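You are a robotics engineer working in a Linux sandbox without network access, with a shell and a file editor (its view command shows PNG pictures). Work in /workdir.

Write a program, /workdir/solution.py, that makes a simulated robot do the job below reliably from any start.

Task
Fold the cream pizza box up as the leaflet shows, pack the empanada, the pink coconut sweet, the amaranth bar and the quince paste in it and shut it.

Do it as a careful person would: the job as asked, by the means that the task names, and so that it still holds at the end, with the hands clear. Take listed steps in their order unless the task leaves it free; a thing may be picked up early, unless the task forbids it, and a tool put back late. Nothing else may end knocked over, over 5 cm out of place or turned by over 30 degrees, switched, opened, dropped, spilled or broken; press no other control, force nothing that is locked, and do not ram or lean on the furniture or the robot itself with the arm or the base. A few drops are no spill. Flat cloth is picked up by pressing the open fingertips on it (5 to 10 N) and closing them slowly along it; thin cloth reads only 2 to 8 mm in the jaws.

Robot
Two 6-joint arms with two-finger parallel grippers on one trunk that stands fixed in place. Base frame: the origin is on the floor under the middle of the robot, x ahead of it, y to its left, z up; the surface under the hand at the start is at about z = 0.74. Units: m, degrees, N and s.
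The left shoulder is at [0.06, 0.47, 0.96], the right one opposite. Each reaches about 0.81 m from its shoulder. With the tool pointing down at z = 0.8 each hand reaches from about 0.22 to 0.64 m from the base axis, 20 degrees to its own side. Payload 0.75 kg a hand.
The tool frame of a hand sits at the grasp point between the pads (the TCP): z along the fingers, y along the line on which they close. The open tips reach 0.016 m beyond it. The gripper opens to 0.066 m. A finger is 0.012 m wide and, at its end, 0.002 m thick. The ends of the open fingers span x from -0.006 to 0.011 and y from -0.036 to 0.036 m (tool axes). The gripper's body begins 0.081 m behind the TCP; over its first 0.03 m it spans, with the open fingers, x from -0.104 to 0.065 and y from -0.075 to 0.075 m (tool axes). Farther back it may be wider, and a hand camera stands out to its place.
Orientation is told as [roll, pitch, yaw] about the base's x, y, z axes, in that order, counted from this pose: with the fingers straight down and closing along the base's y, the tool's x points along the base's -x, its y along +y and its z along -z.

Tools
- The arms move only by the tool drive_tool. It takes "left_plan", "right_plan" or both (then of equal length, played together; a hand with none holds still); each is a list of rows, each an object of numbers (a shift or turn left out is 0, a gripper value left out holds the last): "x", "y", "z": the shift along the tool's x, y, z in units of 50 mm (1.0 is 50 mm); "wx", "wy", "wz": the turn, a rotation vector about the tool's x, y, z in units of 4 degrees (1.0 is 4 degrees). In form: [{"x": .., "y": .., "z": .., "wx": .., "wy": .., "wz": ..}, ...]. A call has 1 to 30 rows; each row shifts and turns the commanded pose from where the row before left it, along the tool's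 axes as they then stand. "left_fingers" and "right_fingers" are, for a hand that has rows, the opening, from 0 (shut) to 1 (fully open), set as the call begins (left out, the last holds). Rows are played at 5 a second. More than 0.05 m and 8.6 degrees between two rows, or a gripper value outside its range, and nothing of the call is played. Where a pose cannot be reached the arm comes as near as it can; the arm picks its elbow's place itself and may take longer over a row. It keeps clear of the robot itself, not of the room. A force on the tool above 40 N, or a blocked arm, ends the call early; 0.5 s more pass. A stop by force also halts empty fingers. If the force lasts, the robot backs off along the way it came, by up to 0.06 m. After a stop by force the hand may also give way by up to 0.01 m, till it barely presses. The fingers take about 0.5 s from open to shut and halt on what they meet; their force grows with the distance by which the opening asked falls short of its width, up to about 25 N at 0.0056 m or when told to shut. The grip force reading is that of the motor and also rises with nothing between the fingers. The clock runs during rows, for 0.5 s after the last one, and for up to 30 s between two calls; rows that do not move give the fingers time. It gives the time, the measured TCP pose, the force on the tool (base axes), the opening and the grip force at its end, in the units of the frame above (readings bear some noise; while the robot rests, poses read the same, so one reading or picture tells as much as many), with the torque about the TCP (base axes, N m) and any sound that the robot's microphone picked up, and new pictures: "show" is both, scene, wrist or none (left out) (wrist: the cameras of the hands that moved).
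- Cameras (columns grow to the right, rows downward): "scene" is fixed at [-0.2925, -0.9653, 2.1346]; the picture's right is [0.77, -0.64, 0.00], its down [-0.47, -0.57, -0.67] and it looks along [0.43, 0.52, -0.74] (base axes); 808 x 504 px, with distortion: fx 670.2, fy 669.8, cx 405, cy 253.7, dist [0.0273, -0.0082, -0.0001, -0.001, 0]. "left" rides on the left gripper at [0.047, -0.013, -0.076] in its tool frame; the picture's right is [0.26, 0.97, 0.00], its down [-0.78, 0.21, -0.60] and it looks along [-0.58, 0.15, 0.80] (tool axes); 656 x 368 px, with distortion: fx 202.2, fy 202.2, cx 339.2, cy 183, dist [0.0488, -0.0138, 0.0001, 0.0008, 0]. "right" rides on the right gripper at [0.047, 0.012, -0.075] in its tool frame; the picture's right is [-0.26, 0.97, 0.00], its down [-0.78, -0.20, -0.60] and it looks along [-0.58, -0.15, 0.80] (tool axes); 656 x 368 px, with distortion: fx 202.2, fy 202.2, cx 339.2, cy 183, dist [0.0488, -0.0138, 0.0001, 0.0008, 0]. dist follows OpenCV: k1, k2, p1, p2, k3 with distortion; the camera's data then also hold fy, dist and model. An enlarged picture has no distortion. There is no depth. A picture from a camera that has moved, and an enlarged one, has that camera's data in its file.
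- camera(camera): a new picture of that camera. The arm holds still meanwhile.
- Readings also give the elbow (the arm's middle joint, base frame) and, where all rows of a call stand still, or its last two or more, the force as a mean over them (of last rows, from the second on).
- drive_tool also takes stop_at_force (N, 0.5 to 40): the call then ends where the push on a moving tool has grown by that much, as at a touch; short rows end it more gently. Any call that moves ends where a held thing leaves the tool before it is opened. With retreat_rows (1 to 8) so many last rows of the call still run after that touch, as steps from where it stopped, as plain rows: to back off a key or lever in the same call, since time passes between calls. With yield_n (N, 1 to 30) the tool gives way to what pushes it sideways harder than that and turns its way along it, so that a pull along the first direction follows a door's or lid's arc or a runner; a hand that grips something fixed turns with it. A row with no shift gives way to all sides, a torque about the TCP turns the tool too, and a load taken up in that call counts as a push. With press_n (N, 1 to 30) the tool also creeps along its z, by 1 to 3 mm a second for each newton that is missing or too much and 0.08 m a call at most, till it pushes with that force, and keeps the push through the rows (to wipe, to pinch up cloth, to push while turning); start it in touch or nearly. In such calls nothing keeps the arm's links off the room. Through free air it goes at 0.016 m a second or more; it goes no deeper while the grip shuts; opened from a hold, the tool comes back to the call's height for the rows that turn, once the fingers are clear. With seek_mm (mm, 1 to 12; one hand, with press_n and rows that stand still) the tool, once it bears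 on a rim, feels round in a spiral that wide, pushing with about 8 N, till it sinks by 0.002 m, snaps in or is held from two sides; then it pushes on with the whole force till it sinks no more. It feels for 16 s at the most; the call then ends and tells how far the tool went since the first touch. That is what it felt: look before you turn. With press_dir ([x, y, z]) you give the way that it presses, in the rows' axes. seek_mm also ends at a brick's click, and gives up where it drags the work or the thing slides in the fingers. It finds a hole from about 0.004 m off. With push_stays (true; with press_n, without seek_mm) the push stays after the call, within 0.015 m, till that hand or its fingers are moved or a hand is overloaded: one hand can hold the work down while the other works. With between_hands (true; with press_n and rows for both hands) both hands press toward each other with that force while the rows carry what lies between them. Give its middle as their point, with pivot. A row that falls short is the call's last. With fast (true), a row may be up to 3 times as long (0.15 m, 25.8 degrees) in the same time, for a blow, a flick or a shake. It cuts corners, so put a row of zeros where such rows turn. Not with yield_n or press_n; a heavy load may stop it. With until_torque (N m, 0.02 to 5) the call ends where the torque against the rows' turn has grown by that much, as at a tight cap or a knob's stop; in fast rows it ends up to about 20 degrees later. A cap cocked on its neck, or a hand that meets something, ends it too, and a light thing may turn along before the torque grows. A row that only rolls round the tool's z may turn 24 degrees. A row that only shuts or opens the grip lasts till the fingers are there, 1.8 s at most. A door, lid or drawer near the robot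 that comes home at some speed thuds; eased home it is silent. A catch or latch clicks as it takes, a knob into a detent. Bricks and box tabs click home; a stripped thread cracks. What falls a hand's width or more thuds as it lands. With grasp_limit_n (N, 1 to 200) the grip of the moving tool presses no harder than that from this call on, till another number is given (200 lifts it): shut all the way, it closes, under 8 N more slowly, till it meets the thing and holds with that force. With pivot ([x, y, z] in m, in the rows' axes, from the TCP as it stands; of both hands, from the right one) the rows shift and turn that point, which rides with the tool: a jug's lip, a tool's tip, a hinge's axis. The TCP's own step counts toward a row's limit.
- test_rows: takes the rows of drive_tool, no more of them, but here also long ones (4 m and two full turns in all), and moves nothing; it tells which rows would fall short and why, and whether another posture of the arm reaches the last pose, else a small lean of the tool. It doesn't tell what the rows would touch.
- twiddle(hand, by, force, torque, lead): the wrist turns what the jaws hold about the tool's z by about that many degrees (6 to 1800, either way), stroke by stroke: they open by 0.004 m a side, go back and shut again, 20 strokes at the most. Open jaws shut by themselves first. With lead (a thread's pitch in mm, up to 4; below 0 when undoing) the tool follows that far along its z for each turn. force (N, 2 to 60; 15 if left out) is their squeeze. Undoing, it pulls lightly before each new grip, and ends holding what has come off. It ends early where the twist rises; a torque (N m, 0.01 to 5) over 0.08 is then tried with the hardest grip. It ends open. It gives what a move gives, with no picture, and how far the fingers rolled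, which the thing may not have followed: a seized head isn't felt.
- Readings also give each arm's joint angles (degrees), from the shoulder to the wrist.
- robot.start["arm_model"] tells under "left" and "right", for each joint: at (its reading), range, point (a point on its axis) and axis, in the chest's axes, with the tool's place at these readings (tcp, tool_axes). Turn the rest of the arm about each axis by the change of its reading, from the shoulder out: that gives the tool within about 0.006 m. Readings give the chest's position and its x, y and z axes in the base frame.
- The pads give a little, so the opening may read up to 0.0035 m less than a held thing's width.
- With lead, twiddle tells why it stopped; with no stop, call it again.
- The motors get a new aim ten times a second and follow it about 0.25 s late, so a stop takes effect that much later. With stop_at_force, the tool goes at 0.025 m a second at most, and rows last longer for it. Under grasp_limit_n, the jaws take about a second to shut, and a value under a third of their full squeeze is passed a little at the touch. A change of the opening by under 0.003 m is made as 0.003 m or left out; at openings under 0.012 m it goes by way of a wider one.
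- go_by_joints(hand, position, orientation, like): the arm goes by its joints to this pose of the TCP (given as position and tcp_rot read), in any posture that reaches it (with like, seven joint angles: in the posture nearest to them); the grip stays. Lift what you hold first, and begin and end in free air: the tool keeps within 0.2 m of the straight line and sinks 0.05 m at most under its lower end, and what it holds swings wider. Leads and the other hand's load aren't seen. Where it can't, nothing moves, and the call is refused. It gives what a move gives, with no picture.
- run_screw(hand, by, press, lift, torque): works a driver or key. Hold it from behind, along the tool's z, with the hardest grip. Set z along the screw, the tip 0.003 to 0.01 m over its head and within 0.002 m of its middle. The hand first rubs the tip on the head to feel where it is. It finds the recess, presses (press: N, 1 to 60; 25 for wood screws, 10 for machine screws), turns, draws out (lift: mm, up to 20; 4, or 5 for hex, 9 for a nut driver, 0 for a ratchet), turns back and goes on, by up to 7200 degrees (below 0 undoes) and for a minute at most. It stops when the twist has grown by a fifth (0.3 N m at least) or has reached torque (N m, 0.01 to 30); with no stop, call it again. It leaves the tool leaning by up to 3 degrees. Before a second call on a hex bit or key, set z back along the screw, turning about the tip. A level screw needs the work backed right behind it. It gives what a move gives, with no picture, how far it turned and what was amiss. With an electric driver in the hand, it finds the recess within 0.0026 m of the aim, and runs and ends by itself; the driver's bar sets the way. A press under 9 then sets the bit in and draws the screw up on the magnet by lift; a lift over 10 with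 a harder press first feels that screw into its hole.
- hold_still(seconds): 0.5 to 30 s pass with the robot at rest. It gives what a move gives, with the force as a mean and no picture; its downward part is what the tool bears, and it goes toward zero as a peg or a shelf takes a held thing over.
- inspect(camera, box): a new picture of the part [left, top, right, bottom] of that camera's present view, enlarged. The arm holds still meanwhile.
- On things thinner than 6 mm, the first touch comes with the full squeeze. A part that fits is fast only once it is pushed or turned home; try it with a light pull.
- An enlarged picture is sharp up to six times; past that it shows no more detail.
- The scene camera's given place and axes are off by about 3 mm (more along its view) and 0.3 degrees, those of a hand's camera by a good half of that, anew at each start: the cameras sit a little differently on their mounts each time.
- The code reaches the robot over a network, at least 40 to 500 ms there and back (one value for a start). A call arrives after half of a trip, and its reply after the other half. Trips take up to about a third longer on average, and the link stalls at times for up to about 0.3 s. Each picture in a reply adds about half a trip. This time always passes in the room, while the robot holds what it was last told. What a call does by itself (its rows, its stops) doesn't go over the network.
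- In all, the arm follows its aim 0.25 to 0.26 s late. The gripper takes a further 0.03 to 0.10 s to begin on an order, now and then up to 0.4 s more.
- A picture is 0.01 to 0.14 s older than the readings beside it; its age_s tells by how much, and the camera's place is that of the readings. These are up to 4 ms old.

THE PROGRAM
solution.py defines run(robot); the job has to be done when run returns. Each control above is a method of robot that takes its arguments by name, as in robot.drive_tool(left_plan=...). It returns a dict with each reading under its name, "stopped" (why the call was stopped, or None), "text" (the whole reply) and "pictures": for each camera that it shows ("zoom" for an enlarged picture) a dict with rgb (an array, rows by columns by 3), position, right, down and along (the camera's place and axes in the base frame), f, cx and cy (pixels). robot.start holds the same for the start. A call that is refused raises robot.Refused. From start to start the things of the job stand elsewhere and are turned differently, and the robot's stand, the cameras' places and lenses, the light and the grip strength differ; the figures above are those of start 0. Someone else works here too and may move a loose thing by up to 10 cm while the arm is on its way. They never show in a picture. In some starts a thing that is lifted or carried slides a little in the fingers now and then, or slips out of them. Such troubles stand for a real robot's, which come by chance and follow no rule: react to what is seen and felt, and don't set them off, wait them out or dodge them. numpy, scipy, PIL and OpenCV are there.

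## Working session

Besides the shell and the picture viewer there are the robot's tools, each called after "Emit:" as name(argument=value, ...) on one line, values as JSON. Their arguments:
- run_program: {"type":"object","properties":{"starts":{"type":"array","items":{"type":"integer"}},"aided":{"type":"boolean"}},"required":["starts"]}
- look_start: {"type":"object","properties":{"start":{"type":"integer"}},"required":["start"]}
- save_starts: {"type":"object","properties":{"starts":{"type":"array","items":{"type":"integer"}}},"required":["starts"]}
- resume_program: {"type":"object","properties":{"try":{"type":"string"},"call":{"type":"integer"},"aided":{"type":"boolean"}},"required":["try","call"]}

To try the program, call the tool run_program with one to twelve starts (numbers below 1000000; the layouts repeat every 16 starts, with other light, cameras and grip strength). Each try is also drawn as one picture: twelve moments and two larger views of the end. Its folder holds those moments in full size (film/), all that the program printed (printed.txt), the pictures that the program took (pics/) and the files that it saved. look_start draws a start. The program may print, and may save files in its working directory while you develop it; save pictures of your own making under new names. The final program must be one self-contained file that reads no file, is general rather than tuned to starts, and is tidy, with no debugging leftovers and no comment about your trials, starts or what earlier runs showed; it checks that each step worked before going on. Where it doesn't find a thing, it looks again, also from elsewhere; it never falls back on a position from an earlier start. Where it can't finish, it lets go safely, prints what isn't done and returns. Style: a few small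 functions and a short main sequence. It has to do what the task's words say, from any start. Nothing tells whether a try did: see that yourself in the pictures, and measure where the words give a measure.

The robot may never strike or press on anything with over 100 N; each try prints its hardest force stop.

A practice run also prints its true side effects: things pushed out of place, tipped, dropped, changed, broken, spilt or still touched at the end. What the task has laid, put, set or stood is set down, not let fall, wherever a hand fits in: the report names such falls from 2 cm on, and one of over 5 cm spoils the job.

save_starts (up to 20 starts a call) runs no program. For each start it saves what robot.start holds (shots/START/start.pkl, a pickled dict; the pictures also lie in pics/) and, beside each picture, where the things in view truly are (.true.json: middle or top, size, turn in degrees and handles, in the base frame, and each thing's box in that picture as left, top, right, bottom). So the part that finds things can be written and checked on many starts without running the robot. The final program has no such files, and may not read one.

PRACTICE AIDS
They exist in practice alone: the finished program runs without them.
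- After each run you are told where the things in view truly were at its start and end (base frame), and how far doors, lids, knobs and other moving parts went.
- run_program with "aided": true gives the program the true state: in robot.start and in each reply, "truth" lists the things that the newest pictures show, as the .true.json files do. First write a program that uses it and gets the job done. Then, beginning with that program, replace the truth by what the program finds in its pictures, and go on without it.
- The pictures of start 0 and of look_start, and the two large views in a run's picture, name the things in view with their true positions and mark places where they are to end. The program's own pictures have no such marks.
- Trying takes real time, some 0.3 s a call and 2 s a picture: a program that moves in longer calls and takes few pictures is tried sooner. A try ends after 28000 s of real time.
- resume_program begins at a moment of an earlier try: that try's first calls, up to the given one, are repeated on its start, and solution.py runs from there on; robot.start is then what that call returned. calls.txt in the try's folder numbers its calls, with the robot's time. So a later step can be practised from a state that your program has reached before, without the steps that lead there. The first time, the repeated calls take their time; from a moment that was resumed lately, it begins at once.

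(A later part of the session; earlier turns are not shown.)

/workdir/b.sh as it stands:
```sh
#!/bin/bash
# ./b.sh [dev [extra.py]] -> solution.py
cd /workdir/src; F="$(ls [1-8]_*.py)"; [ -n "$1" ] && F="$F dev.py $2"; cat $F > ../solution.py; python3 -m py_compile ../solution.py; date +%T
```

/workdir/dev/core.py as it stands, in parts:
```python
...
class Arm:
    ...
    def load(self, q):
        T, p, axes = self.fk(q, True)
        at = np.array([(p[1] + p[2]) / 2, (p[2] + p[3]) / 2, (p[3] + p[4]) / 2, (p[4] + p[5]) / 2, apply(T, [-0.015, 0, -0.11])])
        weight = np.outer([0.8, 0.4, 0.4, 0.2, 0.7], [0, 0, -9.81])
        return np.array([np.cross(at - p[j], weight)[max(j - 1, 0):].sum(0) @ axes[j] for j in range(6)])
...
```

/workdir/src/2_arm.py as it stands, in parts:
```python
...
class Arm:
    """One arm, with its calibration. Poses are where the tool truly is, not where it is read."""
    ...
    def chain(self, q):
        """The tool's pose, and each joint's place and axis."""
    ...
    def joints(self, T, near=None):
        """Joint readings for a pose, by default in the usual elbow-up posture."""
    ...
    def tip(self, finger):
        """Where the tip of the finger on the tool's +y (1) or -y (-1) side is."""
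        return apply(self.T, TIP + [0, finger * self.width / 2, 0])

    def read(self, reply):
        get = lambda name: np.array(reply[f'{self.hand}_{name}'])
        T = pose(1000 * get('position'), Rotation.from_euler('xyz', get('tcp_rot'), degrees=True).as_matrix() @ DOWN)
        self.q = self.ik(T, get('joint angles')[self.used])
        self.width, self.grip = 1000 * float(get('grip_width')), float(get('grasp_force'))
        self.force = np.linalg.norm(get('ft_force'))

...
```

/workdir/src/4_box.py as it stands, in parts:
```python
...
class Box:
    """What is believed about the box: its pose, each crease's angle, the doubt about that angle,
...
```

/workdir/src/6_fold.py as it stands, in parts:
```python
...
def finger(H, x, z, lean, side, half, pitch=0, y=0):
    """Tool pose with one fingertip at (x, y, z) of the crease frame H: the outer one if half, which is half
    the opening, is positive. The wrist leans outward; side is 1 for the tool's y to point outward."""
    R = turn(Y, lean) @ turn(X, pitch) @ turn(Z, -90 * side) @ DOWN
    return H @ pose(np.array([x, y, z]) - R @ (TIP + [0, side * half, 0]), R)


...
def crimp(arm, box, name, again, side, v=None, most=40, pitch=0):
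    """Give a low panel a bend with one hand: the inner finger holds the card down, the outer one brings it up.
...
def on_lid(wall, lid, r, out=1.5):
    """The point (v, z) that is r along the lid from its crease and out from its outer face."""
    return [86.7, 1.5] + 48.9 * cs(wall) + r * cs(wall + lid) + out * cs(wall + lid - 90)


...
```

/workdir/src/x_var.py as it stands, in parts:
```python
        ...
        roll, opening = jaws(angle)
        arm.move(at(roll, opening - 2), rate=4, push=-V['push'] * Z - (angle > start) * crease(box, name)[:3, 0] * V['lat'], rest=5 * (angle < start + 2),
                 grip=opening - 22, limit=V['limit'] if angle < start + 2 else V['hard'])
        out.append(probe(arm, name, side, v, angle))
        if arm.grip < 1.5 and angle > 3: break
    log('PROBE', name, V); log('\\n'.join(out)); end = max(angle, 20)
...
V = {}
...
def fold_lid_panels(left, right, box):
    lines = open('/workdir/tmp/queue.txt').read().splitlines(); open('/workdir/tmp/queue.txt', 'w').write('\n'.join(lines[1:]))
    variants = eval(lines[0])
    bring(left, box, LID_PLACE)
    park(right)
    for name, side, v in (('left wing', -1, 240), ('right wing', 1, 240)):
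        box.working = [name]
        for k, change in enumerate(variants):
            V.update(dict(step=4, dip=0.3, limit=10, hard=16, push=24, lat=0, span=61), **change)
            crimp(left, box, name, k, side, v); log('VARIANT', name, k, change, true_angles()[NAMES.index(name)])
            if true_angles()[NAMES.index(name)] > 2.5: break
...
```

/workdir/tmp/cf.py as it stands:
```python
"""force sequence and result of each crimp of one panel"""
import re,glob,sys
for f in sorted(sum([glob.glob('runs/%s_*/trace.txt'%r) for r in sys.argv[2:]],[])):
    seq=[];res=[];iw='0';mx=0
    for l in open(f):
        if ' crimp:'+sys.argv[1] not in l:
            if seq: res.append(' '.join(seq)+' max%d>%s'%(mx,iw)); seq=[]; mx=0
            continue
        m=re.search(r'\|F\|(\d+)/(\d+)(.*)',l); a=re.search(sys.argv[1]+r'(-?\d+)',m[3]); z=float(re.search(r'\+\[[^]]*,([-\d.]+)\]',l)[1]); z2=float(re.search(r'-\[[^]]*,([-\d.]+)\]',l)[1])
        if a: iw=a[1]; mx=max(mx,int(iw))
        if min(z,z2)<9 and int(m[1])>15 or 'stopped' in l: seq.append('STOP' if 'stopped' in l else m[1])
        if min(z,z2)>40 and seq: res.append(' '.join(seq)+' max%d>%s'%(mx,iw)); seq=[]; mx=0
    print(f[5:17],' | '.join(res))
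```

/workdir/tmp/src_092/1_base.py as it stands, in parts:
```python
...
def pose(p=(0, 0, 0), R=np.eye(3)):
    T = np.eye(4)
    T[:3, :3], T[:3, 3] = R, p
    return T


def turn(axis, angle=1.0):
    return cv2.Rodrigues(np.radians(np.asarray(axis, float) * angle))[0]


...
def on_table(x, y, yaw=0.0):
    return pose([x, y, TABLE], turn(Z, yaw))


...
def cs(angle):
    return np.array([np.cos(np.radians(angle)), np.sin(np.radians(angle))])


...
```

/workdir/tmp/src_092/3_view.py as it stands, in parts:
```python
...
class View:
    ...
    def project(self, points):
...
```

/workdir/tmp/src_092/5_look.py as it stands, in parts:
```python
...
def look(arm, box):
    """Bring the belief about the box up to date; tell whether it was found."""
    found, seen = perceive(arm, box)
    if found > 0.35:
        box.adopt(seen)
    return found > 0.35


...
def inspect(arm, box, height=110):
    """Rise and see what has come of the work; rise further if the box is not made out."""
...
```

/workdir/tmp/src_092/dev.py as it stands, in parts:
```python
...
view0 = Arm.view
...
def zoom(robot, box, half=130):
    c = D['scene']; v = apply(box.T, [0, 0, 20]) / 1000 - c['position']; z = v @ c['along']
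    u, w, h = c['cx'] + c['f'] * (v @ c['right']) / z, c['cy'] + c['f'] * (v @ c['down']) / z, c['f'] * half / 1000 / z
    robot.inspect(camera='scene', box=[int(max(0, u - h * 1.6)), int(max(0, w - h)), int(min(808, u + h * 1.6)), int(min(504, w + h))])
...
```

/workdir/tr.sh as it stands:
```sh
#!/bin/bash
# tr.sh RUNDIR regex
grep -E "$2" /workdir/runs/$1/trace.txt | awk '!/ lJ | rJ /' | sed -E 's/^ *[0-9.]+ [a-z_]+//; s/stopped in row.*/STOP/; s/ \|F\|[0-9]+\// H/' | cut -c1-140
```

Emit:
resume_program(try="100_start258", call=498, aided=true)

```text
start 258: the program ran to its end; ended at 947 s after 83 calls; force stops 0; side effects: none; picture: runs/104_start258/film.png
truly, at the start (base frame, m): cream pizza box middle [0.419, 0.199, 0.741], turned -2.0 degrees; empanada middle [0.506, -0.229, 0.759], turned 39.0 degrees; cream pizza box inside top [0.419, 0.2, 0.743], turned -2.0 degrees; pink coconut sweet middle [0.566, -0.292, 0.759], turned -51.0 degrees; amaranth bar middle [0.486, -0.357, 0.758], turned 35.0 degrees; quince paste middle [0.428, -0.296, 0.758], turned 43.0 degrees; cream pizza box left front ear middle [0.309, 0.09, 0.741], turned to -0.0 degrees (shut 90.0, open 0.0); cream pizza box wall top middle [0.414, 0.06, 0.741], turned to -0.0 degrees (shut 90.0, open 0.0); cream pizza box inner wall middle [0.413, 0.032, 0.741], turned to 0.0 degrees (shut 90.0, open 0.0); cream pizza box front wall middle [0.415, 0.088, 0.741], turned to -0.0 degrees (shut 90.0, open 0.0); cream pizza box left side middle [0.313, 0.203, 0.741], turned to 0.0 degrees (shut 90.0, open 0.0); sweets board middle [0.497, -0.294, 0.744], turned -51.0 degrees; cream pizza box right front ear middle [0.521, 0.083, 0.741], turned to -0.0 degrees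 (shut 90.0, open 0.0); cream pizza box right side middle [0.525, 0.195, 0.741], turned to 0.0 degrees (shut 90.0, open 0.0); cream pizza box left back ear middle [0.317, 0.313, 0.741], turned to 0.0 degrees (shut 90.0, open 0.0); cream pizza box back wall middle [0.423, 0.31, 0.741], turned to -0.0 degrees (shut 90.0, open 0.0)
truly, at the end (base frame, m): cream pizza box middle [0.418, -0.031, 0.742], turned 2.0 degrees; empanada middle [0.506, -0.229, 0.759], turned 39.0 degrees; cream pizza box inside top [0.418, -0.029, 0.743], turned 2.0 degrees; pink coconut sweet middle [0.566, -0.292, 0.759], turned -51.0 degrees; amaranth bar middle [0.486, -0.357, 0.758], turned 35.0 degrees; quince paste middle [0.428, -0.296, 0.758], turned 43.0 degrees; cream pizza box lid middle [0.41, 0.187, 0.741], turned to 0.0 degrees (shut 90.0, open 0.0); cream pizza box lid flap middle [0.406, 0.288, 0.742], turned to 0.2 degrees (shut 90.0, open 0.0); cream pizza box right lid wing middle [0.505, 0.193, 0.744], turned to 7.6 degrees (shut 90.0, open 0.0); cream pizza box left lid wing middle [0.314, 0.186, 0.743], turned to 3.5 degrees (shut 90.0, open 0.0); cream pizza box back wall middle [0.414, 0.081, 0.742], turned to -0.0 degrees (shut 90.0, open 0.0); cream pizza box right back ear middle [0.469, 0.055, 0.766], turned to 89.1 degrees (shut 90.0, open 0.0); cream pizza box left back ear middle [0.361, 0.05, 0.766], turned to 90.0 degrees (shut 90.0, open 0.0); cream pizza box right side middle [0.5, -0.027, 0.766], turned to 89.6 degrees (shut 90.0, open 0.0); cream pizza box wall top middle [0.421, -0.114, 0.791], turned to 89.2 degrees (shut 90.0, open 0.0); cream pizza box left side middle [0.336, -0.034, 0.766], turned to 89.5 degrees (shut 90.0, open 0.0)
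truly, parts that move: cream pizza box left front ear turns from 90 (shut) to 0 (open) degrees: -0 at the start, -0 to 89.6 on the way, 89.6 at the end; cream pizza box wall top turns from 90 (shut) to 0 (open) degrees: -0 at the start, -0 to 89.2 on the way, 89.2 at the end; cream pizza box inner wall turns from 90 (shut) to 0 (open) degrees: 0 at the start, 0 to 90 on the way, 90 at the end; cream pizza box front wall turns from 90 (shut) to 0 (open) degrees: -0 at the start, -0 to 89.4 on the way, 89.4 at the end; cream pizza box left side turns from 90 (shut) to 0 (open) degrees: 0 at the start, 0 to 89.5 on the way, 89.5 at the end; cream pizza box right front ear turns from 90 (shut) to 0 (open) degrees: -0 at the start, -0 to -0 on the way, -0 at the end; cream pizza box right side turns from 90 (shut) to 0 (open) degrees: 0 at the start, 0 to 89.6 on the way, 89.6 at the end; cream pizza box left back ear turns from 90 (shut) to 0 (open) degrees: 0 at the start, 0 to 90.2 on the way, 90 at the end
```

```bash
cd /workdir; for d in runs/104*; do grep -E 'VARIANT|MISHAP|STOP| th' $d/log.txt | cut -c1-120; grep -A12 Traceback $d/printed.txt | tail -4; done
```

```text
   0.1 th  0.1 up-0.23 pen 1.40 in -16.1, 2.4 w55.5 g 7.7 F[12 -9 22]
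   1.6 th  1.2 up-0.24 pen 1.25 in -16.0, 2.5 w55.5 g 7.9 F[ 8 -6 19]
   5.6 th  4.5 up-0.08 pen 1.26 in -16.1, 2.6 w55.5 g16.0 F[ 8 -8 20]
   9.6 th  8.5 up 0.06 pen 1.29 in -16.0, 2.6 w55.3 g15.2 F[ 9 -7 20]
  13.6 th 12.4 up 0.13 pen 1.52 in -16.1, 2.7 w55.0 g14.5 F[10 -9 21]
  17.6 th  0.0 up 8.67 pen17.93 in -14.8, 3.0 w38.0 g 0.1 F[ 0  0 16]
VARIANT left wing 0 {} 0.1
   0.0 th  0.2 up-0.10 pen 0.66 in -14.1, 2.7 w54.2 g 9.1 F[ 12 -10  22]
   1.5 th  0.2 up 0.11 pen 2.21 in -15.0, 2.6 w53.5 g 8.4 F[12 -3 18]
   5.5 th  3.4 up 0.35 pen 2.26 in -14.8, 2.8 w53.2 g16.0 F[14 -6 20]
   9.5 th  6.8 up 0.11 pen 1.46 in -14.0, 2.6 w53.2 g15.6 F[15 -6 18]
  13.5 th 10.9 up 0.53 pen 2.45 in -15.0, 2.7 w53.0 g15.5 F[15 -8 20]
  17.5 th 14.2 up 0.49 pen 2.07 in -14.5, 2.7 w52.7 g15.9 F[16 -7 19]
  21.5 th 17.4 up 0.97 pen 2.16 in -14.7, 3.0 w52.5 g15.4 F[16 -8 20]
  25.5 th  3.5 up 9.78 pen14.75 in -10.9, 3.1 w37.2 g 0.0 F[ 8 -2 12]
VARIANT left wing 1 {'hard': 18, 'lat': 6} 3.5
   0.1 th  0.0 up 0.02 pen-1.54 in -18.9, 2.9 w61.2 g 9.1 F[ 20 -10  17]
   1.6 th  0.6 up 0.07 pen-0.56 in -19.7, 2.9 w61.0 g 8.1 F[19 -8 18]
   5.6 th  4.5 up 0.16 pen-0.35 in -19.7, 3.0 w60.7 g16.2 F[19 -9 17]
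   9.6 th  7.8 up 0.14 pen-0.78 in -19.2, 3.0 w60.5 g15.7 F[19 -9 18]
  13.6 th 12.0 up 0.16 pen 0.48 in -20.6, 2.9 w60.5 g14.8 F[18 -9 17]
  17.6 th 15.8 up-0.04 pen-0.22 in -19.6, 3.0 w60.0 g13.5 F[ 19 -10  17]
  21.6 th 20.1 up-0.07 pen 0.24 in -20.1, 2.8 w59.7 g15.3 F[19 -9 19]
  25.6 th 24.1 up-0.30 pen-0.47 in -19.3, 3.0 w59.2 g14.7 F[17 -9 18]
  29.6 th  7.6 up 9.97 pen16.49 in -14.5, 3.0 w38.7 g 0.1 F[ 7 -6 22]
VARIANT right wing 0 {} 7.6
```

```bash
cd /workdir; python3 - <<'EOF'
import pickle,glob
f=sorted(glob.glob('runs/104*/data/*look.pkl'))[0]
d=pickle.load(open(f,'rb'))
for k in ('left lid wing','right lid wing','lid flap','left side'):
    t=d['truth'].get('cream pizza box '+k); print(k,{a:b for a,b in t.items() if a not in('name','box')})
EOF
python3 - <<'EOF'
s=open('/workdir/src/x_var.py').read()
s=s.replace("        if arm.grip < 1.5","""        if angle == start or 9 < angle < 16:
            u, w = view0(arm).project(arm.tip(side)[None])[0]
            arm.robot.inspect(camera='left', box=[int(u - 28), int(w - 24), int(u + 28), int(w + 12)])
        if arm.grip < 1.5""")
s=s.replace("(('left wing', -1, 240), ('right wing', 1, 240))","(('left wing', -1, V.get('v', 240)),)").replace("crimp(left, box, name, k, side, v);","crimp(left, box, name, k, side, V['v']);").replace("span=61), **change","span=61, v=240), **change")
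open('/workdir/src/x_var.py','w').write(s)
EOF
cat > tmp/queue.txt <<'EOF'
[{'hard': 12}, {'hard': 12, 'v': 205}, {'hard': 12, 'span': 52}, {'hard': 12, 'v': 265}]
EOF
./b.sh dev x_var.py
```

```text
left lid wing {'centre': [0.298, 0.248, 0.742], 'handles': [[0.283, 0.259, 0.742]], 'moves': 'turns', 'axis': [-0.03, 1.0, 0.0], 'pivot': [0.317, 0.245, 0.742], 'now': 0.0, 'shut_open': [90.0, 0.0]}
right lid wing {'centre': [0.49, 0.253, 0.742], 'handles': [[0.503, 0.264, 0.742]], 'moves': 'turns', 'axis': [0.03, -1.0, 0.0], 'pivot': [0.471, 0.249, 0.742], 'now': 0.0, 'shut_open': [90.0, 0.0]}
lid flap {'centre': [0.391, 0.349, 0.742], 'handles': [[0.391, 0.361, 0.742]], 'moves': 'turns', 'axis': [1.0, 0.03, 0.0], 'pivot': [0.392, 0.328, 0.741], 'now': 0.0, 'shut_open': [90.0, 0.0]}
left side {'centre': [0.317, 0.028, 0.766], 'moves': 'turns', 'axis': [-0.03, 1.0, 0.0], 'pivot': [0.318, 0.028, 0.742], 'now': 89.5, 'shut_open': [90.0, 0.0]}
16:35:55
```

Emit:
resume_program(try="100_start258", call=498, aided=true)

```text
start 258: the program ran to its end; ended at 969 s after 121 calls; force stops 0; side effects: none; picture: runs/105_start258/film.png
truly, at the start (base frame, m): cream pizza box middle [0.419, 0.199, 0.741], turned -2.0 degrees; empanada middle [0.506, -0.229, 0.759], turned 39.0 degrees; cream pizza box inside top [0.419, 0.2, 0.743], turned -2.0 degrees; pink coconut sweet middle [0.566, -0.292, 0.759], turned -51.0 degrees; amaranth bar middle [0.486, -0.357, 0.758], turned 35.0 degrees; quince paste middle [0.428, -0.296, 0.758], turned 43.0 degrees; cream pizza box left front ear middle [0.309, 0.09, 0.741], turned to -0.0 degrees (shut 90.0, open 0.0); cream pizza box wall top middle [0.414, 0.06, 0.741], turned to -0.0 degrees (shut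 90.0, open 0.0); cream pizza box inner wall middle [0.413, 0.032, 0.741], turned to 0.0 degrees (shut 90.0, open 0.0); cream pizza box front wall middle [0.415, 0.088, 0.741], turned to -0.0 degrees (shut 90.0, open 0.0); cream pizza box left side middle [0.313, 0.203, 0.741], turned to 0.0 degrees (shut 90.0, open 0.0); sweets board middle [0.497, -0.294, 0.744], turned -51.0 degrees; cream pizza box right front ear middle [0.521, 0.083, 0.741], turned to -0.0 degrees (shut 90.0, open 0.0); cream pizza box right side middle [0.525, 0.195, 0.741], turned to 0.0 degrees (shut 90.0, open 0.0); cream pizza box left back ear middle [0.317, 0.313, 0.741], turned to 0.0 degrees (shut 90.0, open 0.0); cream pizza box back wall middle [0.423, 0.31, 0.741], turned to -0.0 degrees (shut 90.0, open 0.0)
truly, at the end (base frame, m): cream pizza box middle [0.417, -0.032, 0.742], turned 1.0 degrees; empanada middle [0.506, -0.229, 0.759], turned 39.0 degrees; cream pizza box inside top [0.417, -0.031, 0.743], turned 1.0 degrees; pink coconut sweet middle [0.566, -0.292, 0.759], turned -51.0 degrees; amaranth bar middle [0.486, -0.357, 0.758], turned 35.0 degrees; quince paste middle [0.428, -0.296, 0.758], turned 43.0 degrees; cream pizza box lid middle [0.412, 0.185, 0.741], turned to 0.0 degrees (shut 90.0, open 0.0); cream pizza box lid flap middle [0.409, 0.286, 0.742], turned to 0.1 degrees (shut 90.0, open 0.0); cream pizza box left lid wing middle [0.316, 0.186, 0.742], turned to 0.1 degrees (shut 90.0, open 0.0); cream pizza box right lid wing middle [0.508, 0.19, 0.742], turned to 0.1 degrees (shut 90.0, open 0.0); cream pizza box back wall middle [0.414, 0.079, 0.742], turned to -0.0 degrees (shut 90.0, open 0.0); cream pizza box left back ear middle [0.361, 0.049, 0.766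], turned to 90.0 degrees (shut 90.0, open 0.0); cream pizza box right back ear middle [0.469, 0.052, 0.766], turned to 89.1 degrees (shut 90.0, open 0.0); cream pizza box wall top middle [0.419, -0.116, 0.791], turned to 89.2 degrees (shut 90.0, open 0.0); cream pizza box left front ear middle [0.366, -0.117, 0.766], turned to 89.6 degrees (shut 90.0, open 0.0); cream pizza box front wall middle [0.419, -0.119, 0.766], turned to 89.4 degrees (shut 90.0, open 0.0)
truly, parts that move: cream pizza box left front ear turns from 90 (shut) to 0 (open) degrees: -0 at the start, -0 to 89.6 on the way, 89.6 at the end; cream pizza box wall top turns from 90 (shut) to 0 (open) degrees: -0 at the start, -0 to 89.2 on the way, 89.2 at the end; cream pizza box inner wall turns from 90 (shut) to 0 (open) degrees: 0 at the start, 0 to 90 on the way, 90 at the end; cream pizza box front wall turns from 90 (shut) to 0 (open) degrees: -0 at the start, -0 to 89.4 on the way, 89.4 at the end; cream pizza box left side turns from 90 (shut) to 0 (open) degrees: 0 at the start, 0 to 89.5 on the way, 89.5 at the end; cream pizza box right front ear turns from 90 (shut) to 0 (open) degrees: -0 at the start, -0 to -0 on the way, -0 at the end; cream pizza box right side turns from 90 (shut) to 0 (open) degrees: 0 at the start, 0 to 89.6 on the way, 89.6 at the end; cream pizza box left back ear turns from 90 (shut) to 0 (open) degrees: 0 at the start, 0 to 90.2 on the way, 90 at the end
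```

```bash
cd /workdir; for d in runs/105*; do grep -E 'VARIANT|MISHAP|STOP| th' $d/log.txt | cut -c1-120; grep -A12 Traceback $d/printed.txt | tail -4; ls $d/pics | grep zoom | grep png | head -4; done
```

```text
   0.2 th  0.1 up-0.22 pen 1.19 in -16.4, 2.5 w56.0 g 7.9 F[11 -8 21]
   1.7 th  1.4 up-0.15 pen 1.26 in -16.3, 2.5 w55.8 g10.0 F[ 9 -6 22]
   5.7 th  4.7 up-0.12 pen 1.63 in -16.4, 2.6 w55.5 g 9.5 F[11 -8 20]
   9.7 th  8.7 up 0.13 pen 1.54 in -16.5, 2.7 w55.5 g 9.4 F[ 9 -8 21]
  13.7 th 12.6 up 0.31 pen 1.84 in -16.5, 2.8 w55.0 g 9.4 F[ 9 -4 18]
  17.7 th  0.0 up 9.49 pen15.26 in -16.4, 3.1 w42.3 g 0.3 F[ 2 -4 17]
VARIANT left wing 0 {'hard': 12} 0.1
   0.1 th  0.1 up-0.18 pen 1.55 in -16.3, 2.5 w55.5 g 8.2 F[10 -7 21]
   1.6 th  1.2 up-0.36 pen 1.77 in -16.5, 2.3 w55.5 g 8.8 F[10 -8 21]
   5.6 th  5.1 up-0.01 pen 1.71 in -16.5, 2.6 w55.5 g 9.7 F[ 8 -4 24]
   9.6 th  9.0 up 0.02 pen 1.69 in -16.4, 2.5 w55.3 g10.2 F[ 6 -4 22]
  13.6 th 12.5 up 0.34 pen 1.62 in -16.3, 2.8 w55.0 g10.3 F[ 9 -7 22]
  17.6 th  0.1 up 9.06 pen15.30 in -15.6, 3.0 w41.5 g 1.0 F[ 2 -5 15]
VARIANT left wing 1 {'hard': 12, 'v': 205} 0.1
   0.0 th  0.1 up-0.26 pen-9.58 in  -8.8, 2.6 w59.2 g 7.6 F[16 -9 30]
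   1.5 th  0.1 up 0.62 pen 0.73 in  -8.0, 2.5 w48.0 g10.0 F[ 5 -3 21]
   5.5 th  3.7 up 0.90 pen 0.67 in  -7.8, 2.7 w47.8 g 9.6 F[11 -7 21]
   9.5 th  7.6 up 0.97 pen 0.65 in  -7.9, 2.8 w47.8 g10.0 F[11 -9 20]
  13.5 th 11.1 up 1.11 pen 1.01 in  -8.1, 2.8 w47.5 g 9.5 F[10 -8 22]
  17.5 th  0.0 up 8.47 pen18.94 in  -9.3, 3.0 w31.5 g 0.2 F[ 5 -6 17]
VARIANT left wing 2 {'hard': 12, 'span': 52} 0.1
   0.0 th  0.2 up-0.37 pen 1.73 in -15.8, 2.4 w54.8 g 9.8 F[12 -7 21]
   1.5 th  1.2 up-0.31 pen 1.67 in -15.7, 2.4 w54.8 g 9.4 F[10 -6 20]
   5.5 th  4.9 up-0.10 pen 2.00 in -15.8, 2.6 w54.5 g 9.8 F[10 -6 20]
   9.5 th  8.7 up 0.17 pen 1.84 in -15.8, 2.7 w54.5 g 9.5 F[ 9 -5 22]
  13.5 th 11.9 up 0.38 pen 1.89 in -15.7, 2.8 w54.2 g 9.5 F[11 -5 19]
  17.5 th  0.1 up 8.56 pen17.18 in -15.1, 2.8 w39.0 g 0.9 F[ 2 -1 14]
VARIANT left wing 3 {'hard': 12, 'v': 265} 0.1
572_zoom.png
578_zoom.png
581_zoom.png
598_zoom.png
```

```bash
cd /workdir; python3 - <<'EOF'
from PIL import Image
import glob
fs=sorted(glob.glob('runs/105*/pics/*zoom.png'))[:3]
ims=[Image.open(f).convert('RGB') for f in fs]; print([i.size for i in ims])
ims=[i.resize((420,int(420*i.size[1]/i.size[0]))) for i in ims]
W=Image.new('RGB',(1260,ims[0].size[1]))
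for k,i in enumerate(ims): W.paste(i,(420*k,0))
W.save('tmp/z.png')
EOF
```

```text
[(656, 373), (656, 373), (656, 373)]
```

View /workdir/tmp/z.png

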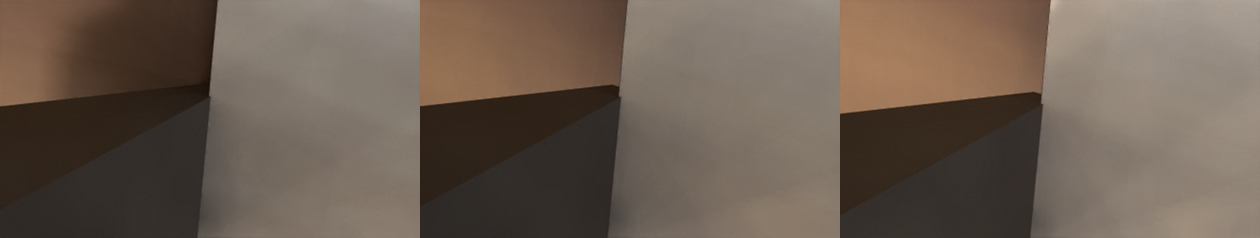

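```bash
cd /workdir; python3 - <<'EOF'
s=open('/workdir/src/x_var.py').read()
a=s.index("        if angle == start or 9 <"); b=s.index("        if arm.grip < 1.5")
s=s[:a]+s[b:]
s=s.replace("crimp(left, box, name, k, side, V['v']);","crimp(left, box, name, k, side, V['v'], pitch=V['pitch']);").replace("span=61, v=240)","span=61, v=240, pitch=0, first=24)")
s=s.replace("push=-V['push'] * Z","push=-(V['first'] if angle == start else V['push']) * Z")
s=s.replace("(('left wing', -1, V.get('v', 240)),)","(('left wing', -1, 240), ('right wing', 1, 240))").replace("step=4,","step=6,")
open('/workdir/src/x_var.py','w').write(s)
EOF
cat > tmp/queue.txt <<'EOF'
[{'hard': 12, 'pitch': 10}, {'hard': 22, 'lat': 9, 'push': 26}, {'hard': 12, 'pitch': -10}, {'hard': 12, 'lat': 9}, {'hard': 8, 'lat': -5}]
EOF
./b.sh dev x_var.py
```

```text
16:41:03
```

Emit:
resume_program(try="100_start258", call=498, aided=true)

```text
start 258: the program ran to its end; ended at 967 s after 98 calls; force stops 0; side effects: none; picture: runs/106_start258/film.png
truly, at the start (base frame, m): cream pizza box middle [0.419, 0.199, 0.741], turned -2.0 degrees; empanada middle [0.506, -0.229, 0.759], turned 39.0 degrees; cream pizza box inside top [0.419, 0.2, 0.743], turned -2.0 degrees; pink coconut sweet middle [0.566, -0.292, 0.759], turned -51.0 degrees; amaranth bar middle [0.486, -0.357, 0.758], turned 35.0 degrees; quince paste middle [0.428, -0.296, 0.758], turned 43.0 degrees; cream pizza box left front ear middle [0.309, 0.09, 0.741], turned to -0.0 degrees (shut 90.0, open 0.0); cream pizza box wall top middle [0.414, 0.06, 0.741], turned to -0.0 degrees (shut 90.0, open 0.0); cream pizza box inner wall middle [0.413, 0.032, 0.741], turned to 0.0 degrees (shut 90.0, open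 0.0); cream pizza box front wall middle [0.415, 0.088, 0.741], turned to -0.0 degrees (shut 90.0, open 0.0); cream pizza box left side middle [0.313, 0.203, 0.741], turned to 0.0 degrees (shut 90.0, open 0.0); sweets board middle [0.497, -0.294, 0.744], turned -51.0 degrees; cream pizza box right front ear middle [0.521, 0.083, 0.741], turned to -0.0 degrees (shut 90.0, open 0.0); cream pizza box right side middle [0.525, 0.195, 0.741], turned to 0.0 degrees (shut 90.0, open 0.0); cream pizza box left back ear middle [0.317, 0.313, 0.741], turned to 0.0 degrees (shut 90.0, open 0.0); cream pizza box back wall middle [0.423, 0.31, 0.741], turned to -0.0 degrees (shut 90.0, open 0.0)
truly, at the end (base frame, m): cream pizza box middle [0.42, -0.031, 0.742], turned 2.0 degrees; empanada middle [0.506, -0.229, 0.759], turned 39.0 degrees; cream pizza box inside top [0.42, -0.03, 0.743], turned 2.0 degrees; pink coconut sweet middle [0.566, -0.292, 0.759], turned -51.0 degrees; amaranth bar middle [0.486, -0.357, 0.758], turned 35.0 degrees; quince paste middle [0.428, -0.296, 0.758], turned 43.0 degrees; cream pizza box lid middle [0.414, 0.186, 0.741], turned to 0.0 degrees (shut 90.0, open 0.0); cream pizza box right lid wing middle [0.509, 0.192, 0.745], turned to 9.8 degrees (shut 90.0, open 0.0); cream pizza box lid flap middle [0.411, 0.287, 0.742], turned to 0.2 degrees (shut 90.0, open 0.0); cream pizza box left lid wing middle [0.318, 0.186, 0.744], turned to 8.7 degrees (shut 90.0, open 0.0); cream pizza box back wall middle [0.417, 0.08, 0.742], turned to -0.0 degrees (shut 90.0, open 0.0); cream pizza box right back ear middle [0.472, 0.054, 0.766], turned to 89.1 degrees (shut 90.0, open 0.0); cream pizza box left back ear middle [0.363, 0.05, 0.766], turned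 to 90.0 degrees (shut 90.0, open 0.0); cream pizza box right side middle [0.502, -0.029, 0.766], turned to 89.6 degrees (shut 90.0, open 0.0); cream pizza box left side middle [0.338, -0.034, 0.766], turned to 89.5 degrees (shut 90.0, open 0.0); cream pizza box wall top middle [0.422, -0.115, 0.791], turned to 89.2 degrees (shut 90.0, open 0.0)
truly, parts that move: cream pizza box left front ear turns from 90 (shut) to 0 (open) degrees: -0 at the start, -0 to 89.6 on the way, 89.6 at the end; cream pizza box wall top turns from 90 (shut) to 0 (open) degrees: -0 at the start, -0 to 89.2 on the way, 89.2 at the end; cream pizza box inner wall turns from 90 (shut) to 0 (open) degrees: 0 at the start, 0 to 90 on the way, 90 at the end; cream pizza box front wall turns from 90 (shut) to 0 (open) degrees: -0 at the start, -0 to 89.4 on the way, 89.4 at the end; cream pizza box left side turns from 90 (shut) to 0 (open) degrees: 0 at the start, 0 to 89.5 on the way, 89.5 at the end; cream pizza box right front ear turns from 90 (shut) to 0 (open) degrees: -0 at the start, -0 to -0 on the way, -0 at the end; cream pizza box right side turns from 90 (shut) to 0 (open) degrees: 0 at the start, 0 to 89.6 on the way, 89.6 at the end; cream pizza box left back ear turns from 90 (shut) to 0 (open) degrees: 0 at the start, 0 to 90.2 on the way, 90 at the end
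```

```bash
cd /workdir; for d in runs/106*; do grep -E 'VARIANT|MISHAP|STOP| th' $d/log.txt | cut -c1-120; grep -A12 Traceback $d/printed.txt | tail -4; done
```

```text
   0.1 th  0.1 up 0.81 pen 1.38 in -17.6, 3.3 w57.0 g 9.7 F[10 -7 23]
   1.6 th  1.5 up 0.84 pen 1.36 in -17.6, 3.3 w57.0 g 9.0 F[10 -6 22]
   7.6 th  7.0 up 1.13 pen 1.26 in -17.6, 3.6 w56.8 g 9.5 F[10 -7 20]
  13.6 th 12.5 up 1.15 pen 1.38 in -17.7, 3.4 w56.5 g 9.5 F[11 -7 21]
  19.6 th  0.0 up10.57 pen17.73 in -16.4, 3.7 w40.0 g 0.3 F[ 5 -4 15]
VARIANT left wing 0 {'hard': 12, 'pitch': 10} 0.1
   0.3 th  0.1 up-0.06 pen 1.44 in -14.9, 2.6 w54.2 g 9.6 F[10 -6 24]
   1.8 th  0.1 up 0.15 pen 1.08 in -12.8, 2.6 w52.5 g 9.0 F[13 -4 19]
   7.8 th  4.8 up 0.35 pen 1.50 in -13.0, 2.7 w52.2 g19.0 F[15 -6 20]
  13.8 th  9.4 up 1.04 pen 2.34 in -11.7, 2.9 w49.8 g19.5 F[12 -4 18]
  19.8 th  0.0 up 8.61 pen12.22 in  -8.3, 2.9 w37.2 g 0.0 F[11 -6 17]
VARIANT left wing 1 {'hard': 22, 'lat': 9, 'push': 26} 0.1
   0.0 th  0.1 up 0.68 pen 0.47 in -16.7, 3.3 w57.0 g 8.6 F[ 12 -11  24]
   1.5 th  0.8 up 0.78 pen 0.48 in -16.7, 3.2 w57.0 g 8.3 F[11 -9 22]
   7.5 th  6.8 up 0.81 pen 0.40 in -16.7, 3.3 w56.8 g 9.5 F[12 -9 23]
  13.5 th 12.0 up 1.07 pen 0.87 in -16.9, 3.5 w56.3 g 9.9 F[ 12 -10  22]
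  19.5 th 17.7 up 1.27 pen 0.81 in -17.0, 3.4 w56.0 g10.2 F[13 -9 25]
  25.5 th 23.3 up 1.82 pen 1.53 in -17.7, 3.6 w55.3 g10.3 F[ 14 -10  22]
  31.5 th 28.7 up 2.08 pen 1.62 in -17.8, 3.7 w54.5 g 9.6 F[ 8 -4 24]
VARIANT left wing 2 {'hard': 12, 'pitch': -10} 8.7
   0.1 th  0.1 up 0.64 pen-0.70 in -18.5, 3.3 w60.0 g 8.5 F[16 -7 18]
   1.6 th  0.9 up 0.61 pen-1.02 in -17.9, 3.3 w59.7 g 9.5 F[ 21 -10  18]
   7.6 th  6.3 up 0.66 pen-0.14 in -18.8, 3.4 w59.5 g 9.7 F[19 -8 18]
  13.6 th 12.0 up 0.74 pen-0.45 in -18.5, 3.7 w59.2 g 9.5 F[21 -9 17]
  19.6 th 17.8 up 0.74 pen-0.35 in -18.6, 3.7 w58.7 g10.2 F[15 -6 18]
  25.6 th 23.5 up 0.20 pen-0.60 in -18.1, 3.5 w58.0 g 9.8 F[14 -8 18]
  31.6 th 29.5 up 0.49 pen-0.28 in -18.7, 3.6 w57.5 g10.0 F[16 -9 18]
VARIANT right wing 0 {'hard': 12, 'pitch': 10} 9.8
```

```bash
cd /workdir; for p in SR SL WR LF WL; do python3 tmp/cf.py $p 100 087 086 | sed -E 's/( [0-9]+| STOP)+ max/ m/g; s/start//' | grep '|' | sed "s/^/$p /"; done; python3 tmp/cf.py IW 100 | sed -E 's/( [0-9]+)+ max/ m/g; s/start//'; grep -h 'curl_front' runs/100_*/log.txt | grep -o 'IW[0-9]*' | tr '\n' ' '
```

```text
SR 087_57/ m12>3 | m34>11
SR 087_63/ m11>0 | m9>1 | m25>12
SR 087_91/ m12>3 | m28>10
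SR 100_260 m13>4 | m22>15
SR 100_263 m11>3 | m34>11
SR 100_265 m11>3 | m28>8 | m30>11
SR 100_269 m12>0 | m28>8
SL 100_259 m23>7 | m25>8 | m26>9
WR 087_145 m12>2 | m33>11
WR 087_63/ m11>1 | m30>9
WR 087_91/ m12>4 | m30>12
WR 100_258 m11>0 | m17>5 | m26>15
WR 100_260 m12>3 | m33>12
WR 100_265 m12>0 | m18>3 | m36>13
WL 087_145 m13>3 | m32>11
WL 087_63/ m12>0 | m34>13
WL 100_258 m12>0 | m0>0 | m3>0 | m12>0 | m0>0 | m14>5 | m26>12
WL 100_260 m12>0 | m0>0 | m22>5 | m25>9
100_256 m36>15 | m50>24 | m56>27
100_257 m32>12 | m50>23
100_258 m8>0 | m0>0 | m8>0 | m35>14 | m52>25
100_259 m36>14 | m50>24
100_260 m8>0 | m36>14 | m52>25
100_261 m8>0 | m32>12 | m50>23
100_262 m35>14 | m50>23
100_263 m35>14 | m52>25
100_264 m34>14 | m52>25
100_265 m36>15 | m50>24
100_266 m36>14 | m52>24
100_269 m37>16 | m54>25
IW88 IW88 IW89 IW88 IW89 IW89 IW89 IW91 IW88 IW89 IW89 IW90 
```

```bash
cd /workdir; grep -E "MARK fold_lid|sweep:LF" runs/100_*/log.txt | cut -d: -f1,2- | sed 's/runs.100_start//; s/.log.txt//' | awk '/MARK/{print $1,$4,$5,$6,$7,$8,$9,$10,$11} !/MARK/{printf "%s ", $3}' | cut -c1-130; cat dry.py | head -40
```

```text
LF76 LF98 LF114 LF69 256:MARK [403. -40.] 1 FW89 WT88 IW91 LF69 SL89
| LF76 LF97 LF112 LF68 257:MARK [396. -43.] 0 FW89 WT88 IW91 LF68 SL90
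LF77 LF99 LF61 258:MARK [417. -34.] 8 FW89 WT89 IW90 LF61 SL89
LF75 LF90 | | LF95 LF108 LF66 259:MARK [389. -46.] -1 FW89 WT84 IW95 LF66 SL89
BR93 LF78 LF93 LF98 | LF60 260:MARK [402. -51.] 0 FW89 WT85 IW94 LF60 SL89
LF75 LF93 LF101 LF61 261:MARK [404. -40.] 2 FW89 WT85 IW94 LF61 SL89
LF80 LF97 LF102 LF61 262:MARK [384. -47.] -1 FW89 WT87 IW92 LF61 SL89
LF75 LF94 LF102 LF61 263:MARK [397. -42.] 2 FW89 WT89 IW90 LF61 SL90
LF74 LF96 LF105 LF63 264:MARK [410. -34.] 3 FW89 WT88 IW91 LF63 SL90
LF77 LF97 LF109 LF66 265:MARK [390. -40.] 1 FW89 WT89 IW90 LF66 SL89
LF74 LF93 LF99 LF60 266:MARK [394. -41.] 0 FW89 WT88 IW91 LF60 SL89
LF78 LF96 LF104 LF62 269:MARK [393. -56.] -1 FW89 WT91 IW88 LF62 SL90
"""Offline: run the steps with arms that follow perfectly; report reach and clearances per function."""
import sys, pickle, glob, numpy as np
from scipy.spatial import cKDTree
for f in sorted(glob.glob('/workdir/src/[1-8]_*.py')): exec(compile(open(f).read(),f,'exec'))
def block(x,y,z,s=9): return np.stack(np.meshgrid(*[np.linspace(a,b,max(2,int(abs(b-a)/s)+1)) for a,b in (x,y,z)]),-1).reshape(-1,3)
def cloud(w,hand):
    F=[[x,s*y,16-d] for s in (1,-1) for d in np.arange(0,88,6.) for x in np.linspace(-3-.37*d,9+.25*d,4) for y in (w/2+.08*min(d,60),w/2+min(2+.42*d,26))]
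    c=-13 if hand=='left' else 12
    return np.array(F),np.vstack([block((-18,18),(-76,76),(-72,-97)),block((-28,28),(-30,30),(-97,-165)),block((25,66),(c-22,c+22),(-72,-112)),block((-105,-68),(-22,22),(-95,-135)),block((-68,-28),(-15,15),(-115,-135))])
LIM={'low':45,'-xmax':-590,'platf':20,'limit':4,'j5':20,'apart':36,'-reach':-565,'card':10}
stats={}
def place():
    f=sys._getframe(); st=[]
    while f:
        if '/src/' in f.f_code.co_filename and '2_arm' not in f.f_code.co_filename and f.f_code.co_name not in('<lambda>','bend','approach','inspect','run'): st.append(f'{f.f_code.co_name}:{f.f_lineno}')
        f=f.f_back
    return '<'.join(st)
def note(k,v,x=''):
    if v<LIM[k.split()[-1]]:
        d=stats.setdefault(place(),{})
        if v<d.get(k,(9e9,))[0]: d[k]=(v,x)
GRID=np.stack([*np.meshgrid(np.arange(-135,136,7.),np.arange(-195,341,7.)),np.full((77,39),1.5)],-1).reshape(-1,3); GP=panel_at(GRID)
def check(a,q):
    C=[]
    for b,qq in ((a,q),(a.other,a.other.q)):
        T=b.true(qq); F,B=cloud(b.width,b.hand); _,p,_=b.chain(qq)
        C.append((apply(T,np.vstack([F,B])),np.vstack([np.linspace(p[2],p[4],25),np.linspace(p[4],apply(T,[0,0,-150]),5)]),apply(T,B),p))
    h=a.hand[0]; P,_,Bw,p=C[0]
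    note(h+' low',Bw[:,2].min()-740); note(h+' -xmax',-(P[:,0]-np.maximum(P[:,2]-740,0)*.3).max()) if P[P[:,0].argmax(),1]>-230 else 0
    note(h+' platf',np.hypot(np.maximum(Bw[:,0]-185,0),np.maximum(Bw[:,2]-840,0)).min())
    note(h+' limit',np.minimum(q-a.low,a.high-q).min(),' q%s'%q.astype(int)); note(h+' j5',abs(q[4])); note(h+' -reach',-np.linalg.norm(p[4]-p[1]))
    if BOX:
        fr=BOX[0].frames(); W=np.vstack([apply(fr[i],GRID[GP==i]) for i in range(15)]); note(h+' card',cKDTree(W).query(Bw)[0].min())
    for i,j,m in ((0,0,0),(1,0,35),(0,1,35),(1,1,70)): note('apart',cKDTree(C[0][i]).query(C[1][j])[0].min()-m)
lead0=Arm.lead
def lead(a,q,push): a.__dict__.setdefault('todo',[]).append(q); return lead0(a,q,push)
def play(a,commands,options):
    if a.hand+'_fingers' in options: a.width=options[a.hand+'_fingers']*66
    for q in a.todo: check(a,q)
    N[0]+=1; N[1]+=len(commands); a.todo=[]; a.q=a.aim; a.sent=commands[-1]
```

```bash
cd /workdir; sed -n 40,80p dry.py; cat src/[1-8]_*.py | sed -n 1128p; ./tr.sh 100_start256 'lift_lid' | head -8
```

```text
    N[0]+=1; N[1]+=len(commands); a.todo=[]; a.q=a.aim; a.sent=commands[-1]
N=[0,0,0]; BOX=[]
def send(a,T): a.sent=T
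Arm.lead,Arm.play,Arm.send,Arm.wait=lead,play,send,lambda a,s:None
def look(arm,box,*a,**k): N[2]+=1; return True
def confirm(a,b): return True
def hover(arm,box,food):
    for l in OVER_TABLE: arm.travel(post(on_table(0,0),*l),130,grip=66)
    for l in OVER_BOX: arm.travel(post(box.T,*l),130,grip=66)
    T=up(on_table(*FOODAT),9); arm.travel(up(grasp(food,T,30),55),90); return T
FOODAT=(597,-330,113)
def holding(a): return True
PK=[]
def packed(v,b,f): PK.append(1); return True
Arm.view=lambda a:None
CL=[]
def clicked(a): return bool(CL)
pf0=press_front
def press_front(*a): CL.append(1); pf0(*a)
def locate(*a): return None
def calibrate(arm,box,play,n=0,c0=calibrate):
    try: c0(arm,box,play)
    except Mishap as e:
        if 'reach' in str(e): raise
def sight(*a): return None
def white_balance(v): return np.ones(3)
class Stub: start=pickle.load(open('/workdir/shots/1/start.pkl','rb'))
if __name__=='__main__':
    left,right=Arm(Stub,'left'),Arm(Stub,'right'); left.other,right.other=right,left
    box=Box(on_table(*map(float,sys.argv[1:4])) if len(sys.argv)>3 else on_table(430,63,1)); BOX.append(box)
    try:
        for step,_ in STEPS:
            step(left,right,box)
    finally:
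        for k,d in stats.items(): print(k,'; '.join(f'{n}={v:.0f}{w}' for n,(v,w) in d.items()))
        print('moves, rows, looks',N)
    arm.move([at(wall) for wall in np.arange(start + 2, end + 1, 2)], step=15)
:750 l24 +[1,334,89.7] -[1,300,100.3] w35.3 g0 F[10,-4,-2] H15  
:754 l2 +[2,334,47.9] -[2,300,58.5] w35.3 g0 F[1,-2,4] H15  
:1126 l4 +[2,321,10.7] -[2,287,21.2] w35.3 g0 F[-7,4,4] H14  
:1127 l4 +[2,304,15.7] -[2,302,16.3] w1.9 g32 F[-8,4,5] H13 LF72 
:750 l24 +[1,333,89.6] -[2,299,100.7] w36.1 g0 F[9,-5,-4] H14  
:754 l2 +[0,334,48.0] -[0,300,59.0] w36.1 g0 F[2,-1,4] H14  
:1126 l4 +[1,321,10.7] -[1,287,21.7] w36.1 g0 F[-7,5,5] H14  
:1127 l4 +[2,304,16.0] -[2,302,16.5] w1.9 g31 F[-6,4,5] H13 LF72 
```

```bash
cd /workdir; cat > tmp/ll.py <<'EOF'
import sys; sys.path.insert(0,'/workdir')
from dry import *
left,right=Arm(Stub,'left'),Arm(Stub,'right')
print(left.low,left.high)
for x,y,yaw in ((395,-45,0),(410,-60,0),(380,-60,6),(410,-45,-6),(380,-30,0)):
  box=Box(on_table(x,y,yaw))
  for flap in (50,60,69,76):
    out=[];q=None
    for wall in (0,30,50,56,62):
        angle = wall + flap + np.interp(wall, [0, 62], [2, -4])
        T=finger(box.T @ pose(R=turn(Z, 90)), *(on_lid(wall, 0, 164.4, 0) + 15 * cs(angle)), 90 - angle, 1, 0)
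        try:
            q=left.joints(T,q); m=np.minimum(q-left.low,left.high-q); p=left.chain(q)[1]
            out.append('j%d:%d r%d'%(m.argmin()+1,m.min(),np.linalg.norm(p[4]-p[1])))
        except Mishap: out.append('FAIL'); 
    print(x,y,yaw,flap,out,q.round())
EOF
python3 tmp/ll.py
```

```text
[-175. -104.    2. -175. -105. -175.] [175.  70. 178. 175. 126. 175.]
395 -45 0 50 ['j2:39 r347', 'j2:54 r409', 'j5:45 r496', 'j5:36 r526', 'j5:25 r556'] [ 50.  36.  58. -12. 100.  49.]
395 -45 0 60 ['j2:42 r354', 'j2:51 r431', 'j5:35 r520', 'j5:25 r549', 'j5:14 r578'] [ 52.  44.  46. -18. 112.  49.]
395 -45 0 69 ['j2:43 r365', 'j2:47 r451', 'j5:26 r540', 'j5:15 r568', 'j5:2 r596'] [ 54.  54.  31. -25. 124.  45.]
395 -45 0 76 ['j2:43 r377', 'j2:43 r467', 'j5:19 r554', 'j5:8 r582', 'FAIL'] [ 53.  49.  43. -25. 118.  48.]
410 -60 0 50 ['j2:37 r365', 'j2:51 r429', 'j2:41 r516', 'j5:33 r546', 'j5:21 r576'] [ 50.  42.  47. -12. 105.  48.]
410 -60 0 60 ['j2:40 r373', 'j2:47 r451', 'j5:32 r540', 'j5:21 r569', 'j5:6 r598'] [ 52.  53.  29. -19. 119.  46.]
410 -60 0 69 ['j2:40 r385', 'j2:43 r472', 'j5:22 r560', 'j5:10 r588', 'FAIL'] [ 52.  50.  38. -21. 116.  46.]
410 -60 0 76 ['j2:40 r397', 'j2:40 r488', 'j5:15 r575', 'FAIL', 'FAIL'] [ 51.  47.  48. -22. 111.  48.]
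380 -60 6 50 ['j2:44 r293', 'j2:59 r379', 'j5:46 r484', 'j5:36 r518', 'j5:25 r551'] [ 53.  35.  60.  -9. 101.  59.]
380 -60 6 60 ['j2:47 r306', 'j2:55 r407', 'j5:35 r511', 'j5:24 r544', 'j5:12 r577'] [ 55.  44.  47. -14. 114.  58.]
380 -60 6 69 ['j2:47 r324', 'j2:50 r433', 'j5:25 r534', 'j5:13 r566', 'FAIL'] [ 55.  42.  53. -16. 112.  58.]
380 -60 6 76 ['j2:47 r340', 'j2:46 r452', 'j5:17 r551', 'j5:4 r581', 'FAIL'] [ 56.  49.  44. -20. 121.  57.]
410 -45 -6 50 ['j2:33 r408', 'j2:47 r450', 'j2:40 r522', 'j5:34 r547', 'j5:23 r574'] [ 48.  41.  48. -14. 102.  40.]
410 -45 -6 60 ['j2:35 r410', 'j2:45 r467', 'j5:34 r541', 'j5:24 r567', 'j5:11 r593'] [ 50.  50.  35. -21. 114.  39.]
410 -45 -6 69 ['j2:37 r417', 'j2:41 r483', 'j5:25 r558', 'j5:14 r583', 'FAIL'] [ 50.  48.  42. -24. 111.  40.]
410 -45 -6 76 ['j2:37 r424', 'j2:38 r496', 'j5:19 r570', 'j5:7 r595', 'FAIL'] [ 52.  55.  33. -30. 119.  37.]
380 -30 0 50 ['j2:40 r330', 'j2:57 r389', 'j5:48 r477', 'j5:39 r506', 'j5:29 r536'] [ 50.  31.  66. -12.  97.  50.]
380 -30 0 60 ['j2:44 r336', 'j2:54 r411', 'j5:38 r500', 'j5:29 r529', 'j5:18 r558'] [ 53.  38.  57. -17. 107.  51.]
380 -30 0 69 ['j2:45 r346', 'j2:50 r431', 'j5:29 r519', 'j5:20 r548', 'j5:8 r576'] [ 54.  46.  47. -23. 117.  49.]
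380 -30 0 76 ['j2:45 r357', 'j2:47 r447', 'j5:23 r534', 'j5:13 r561', 'j5:1 r589'] [ 56.  52.  38. -28. 125.  47.]
```

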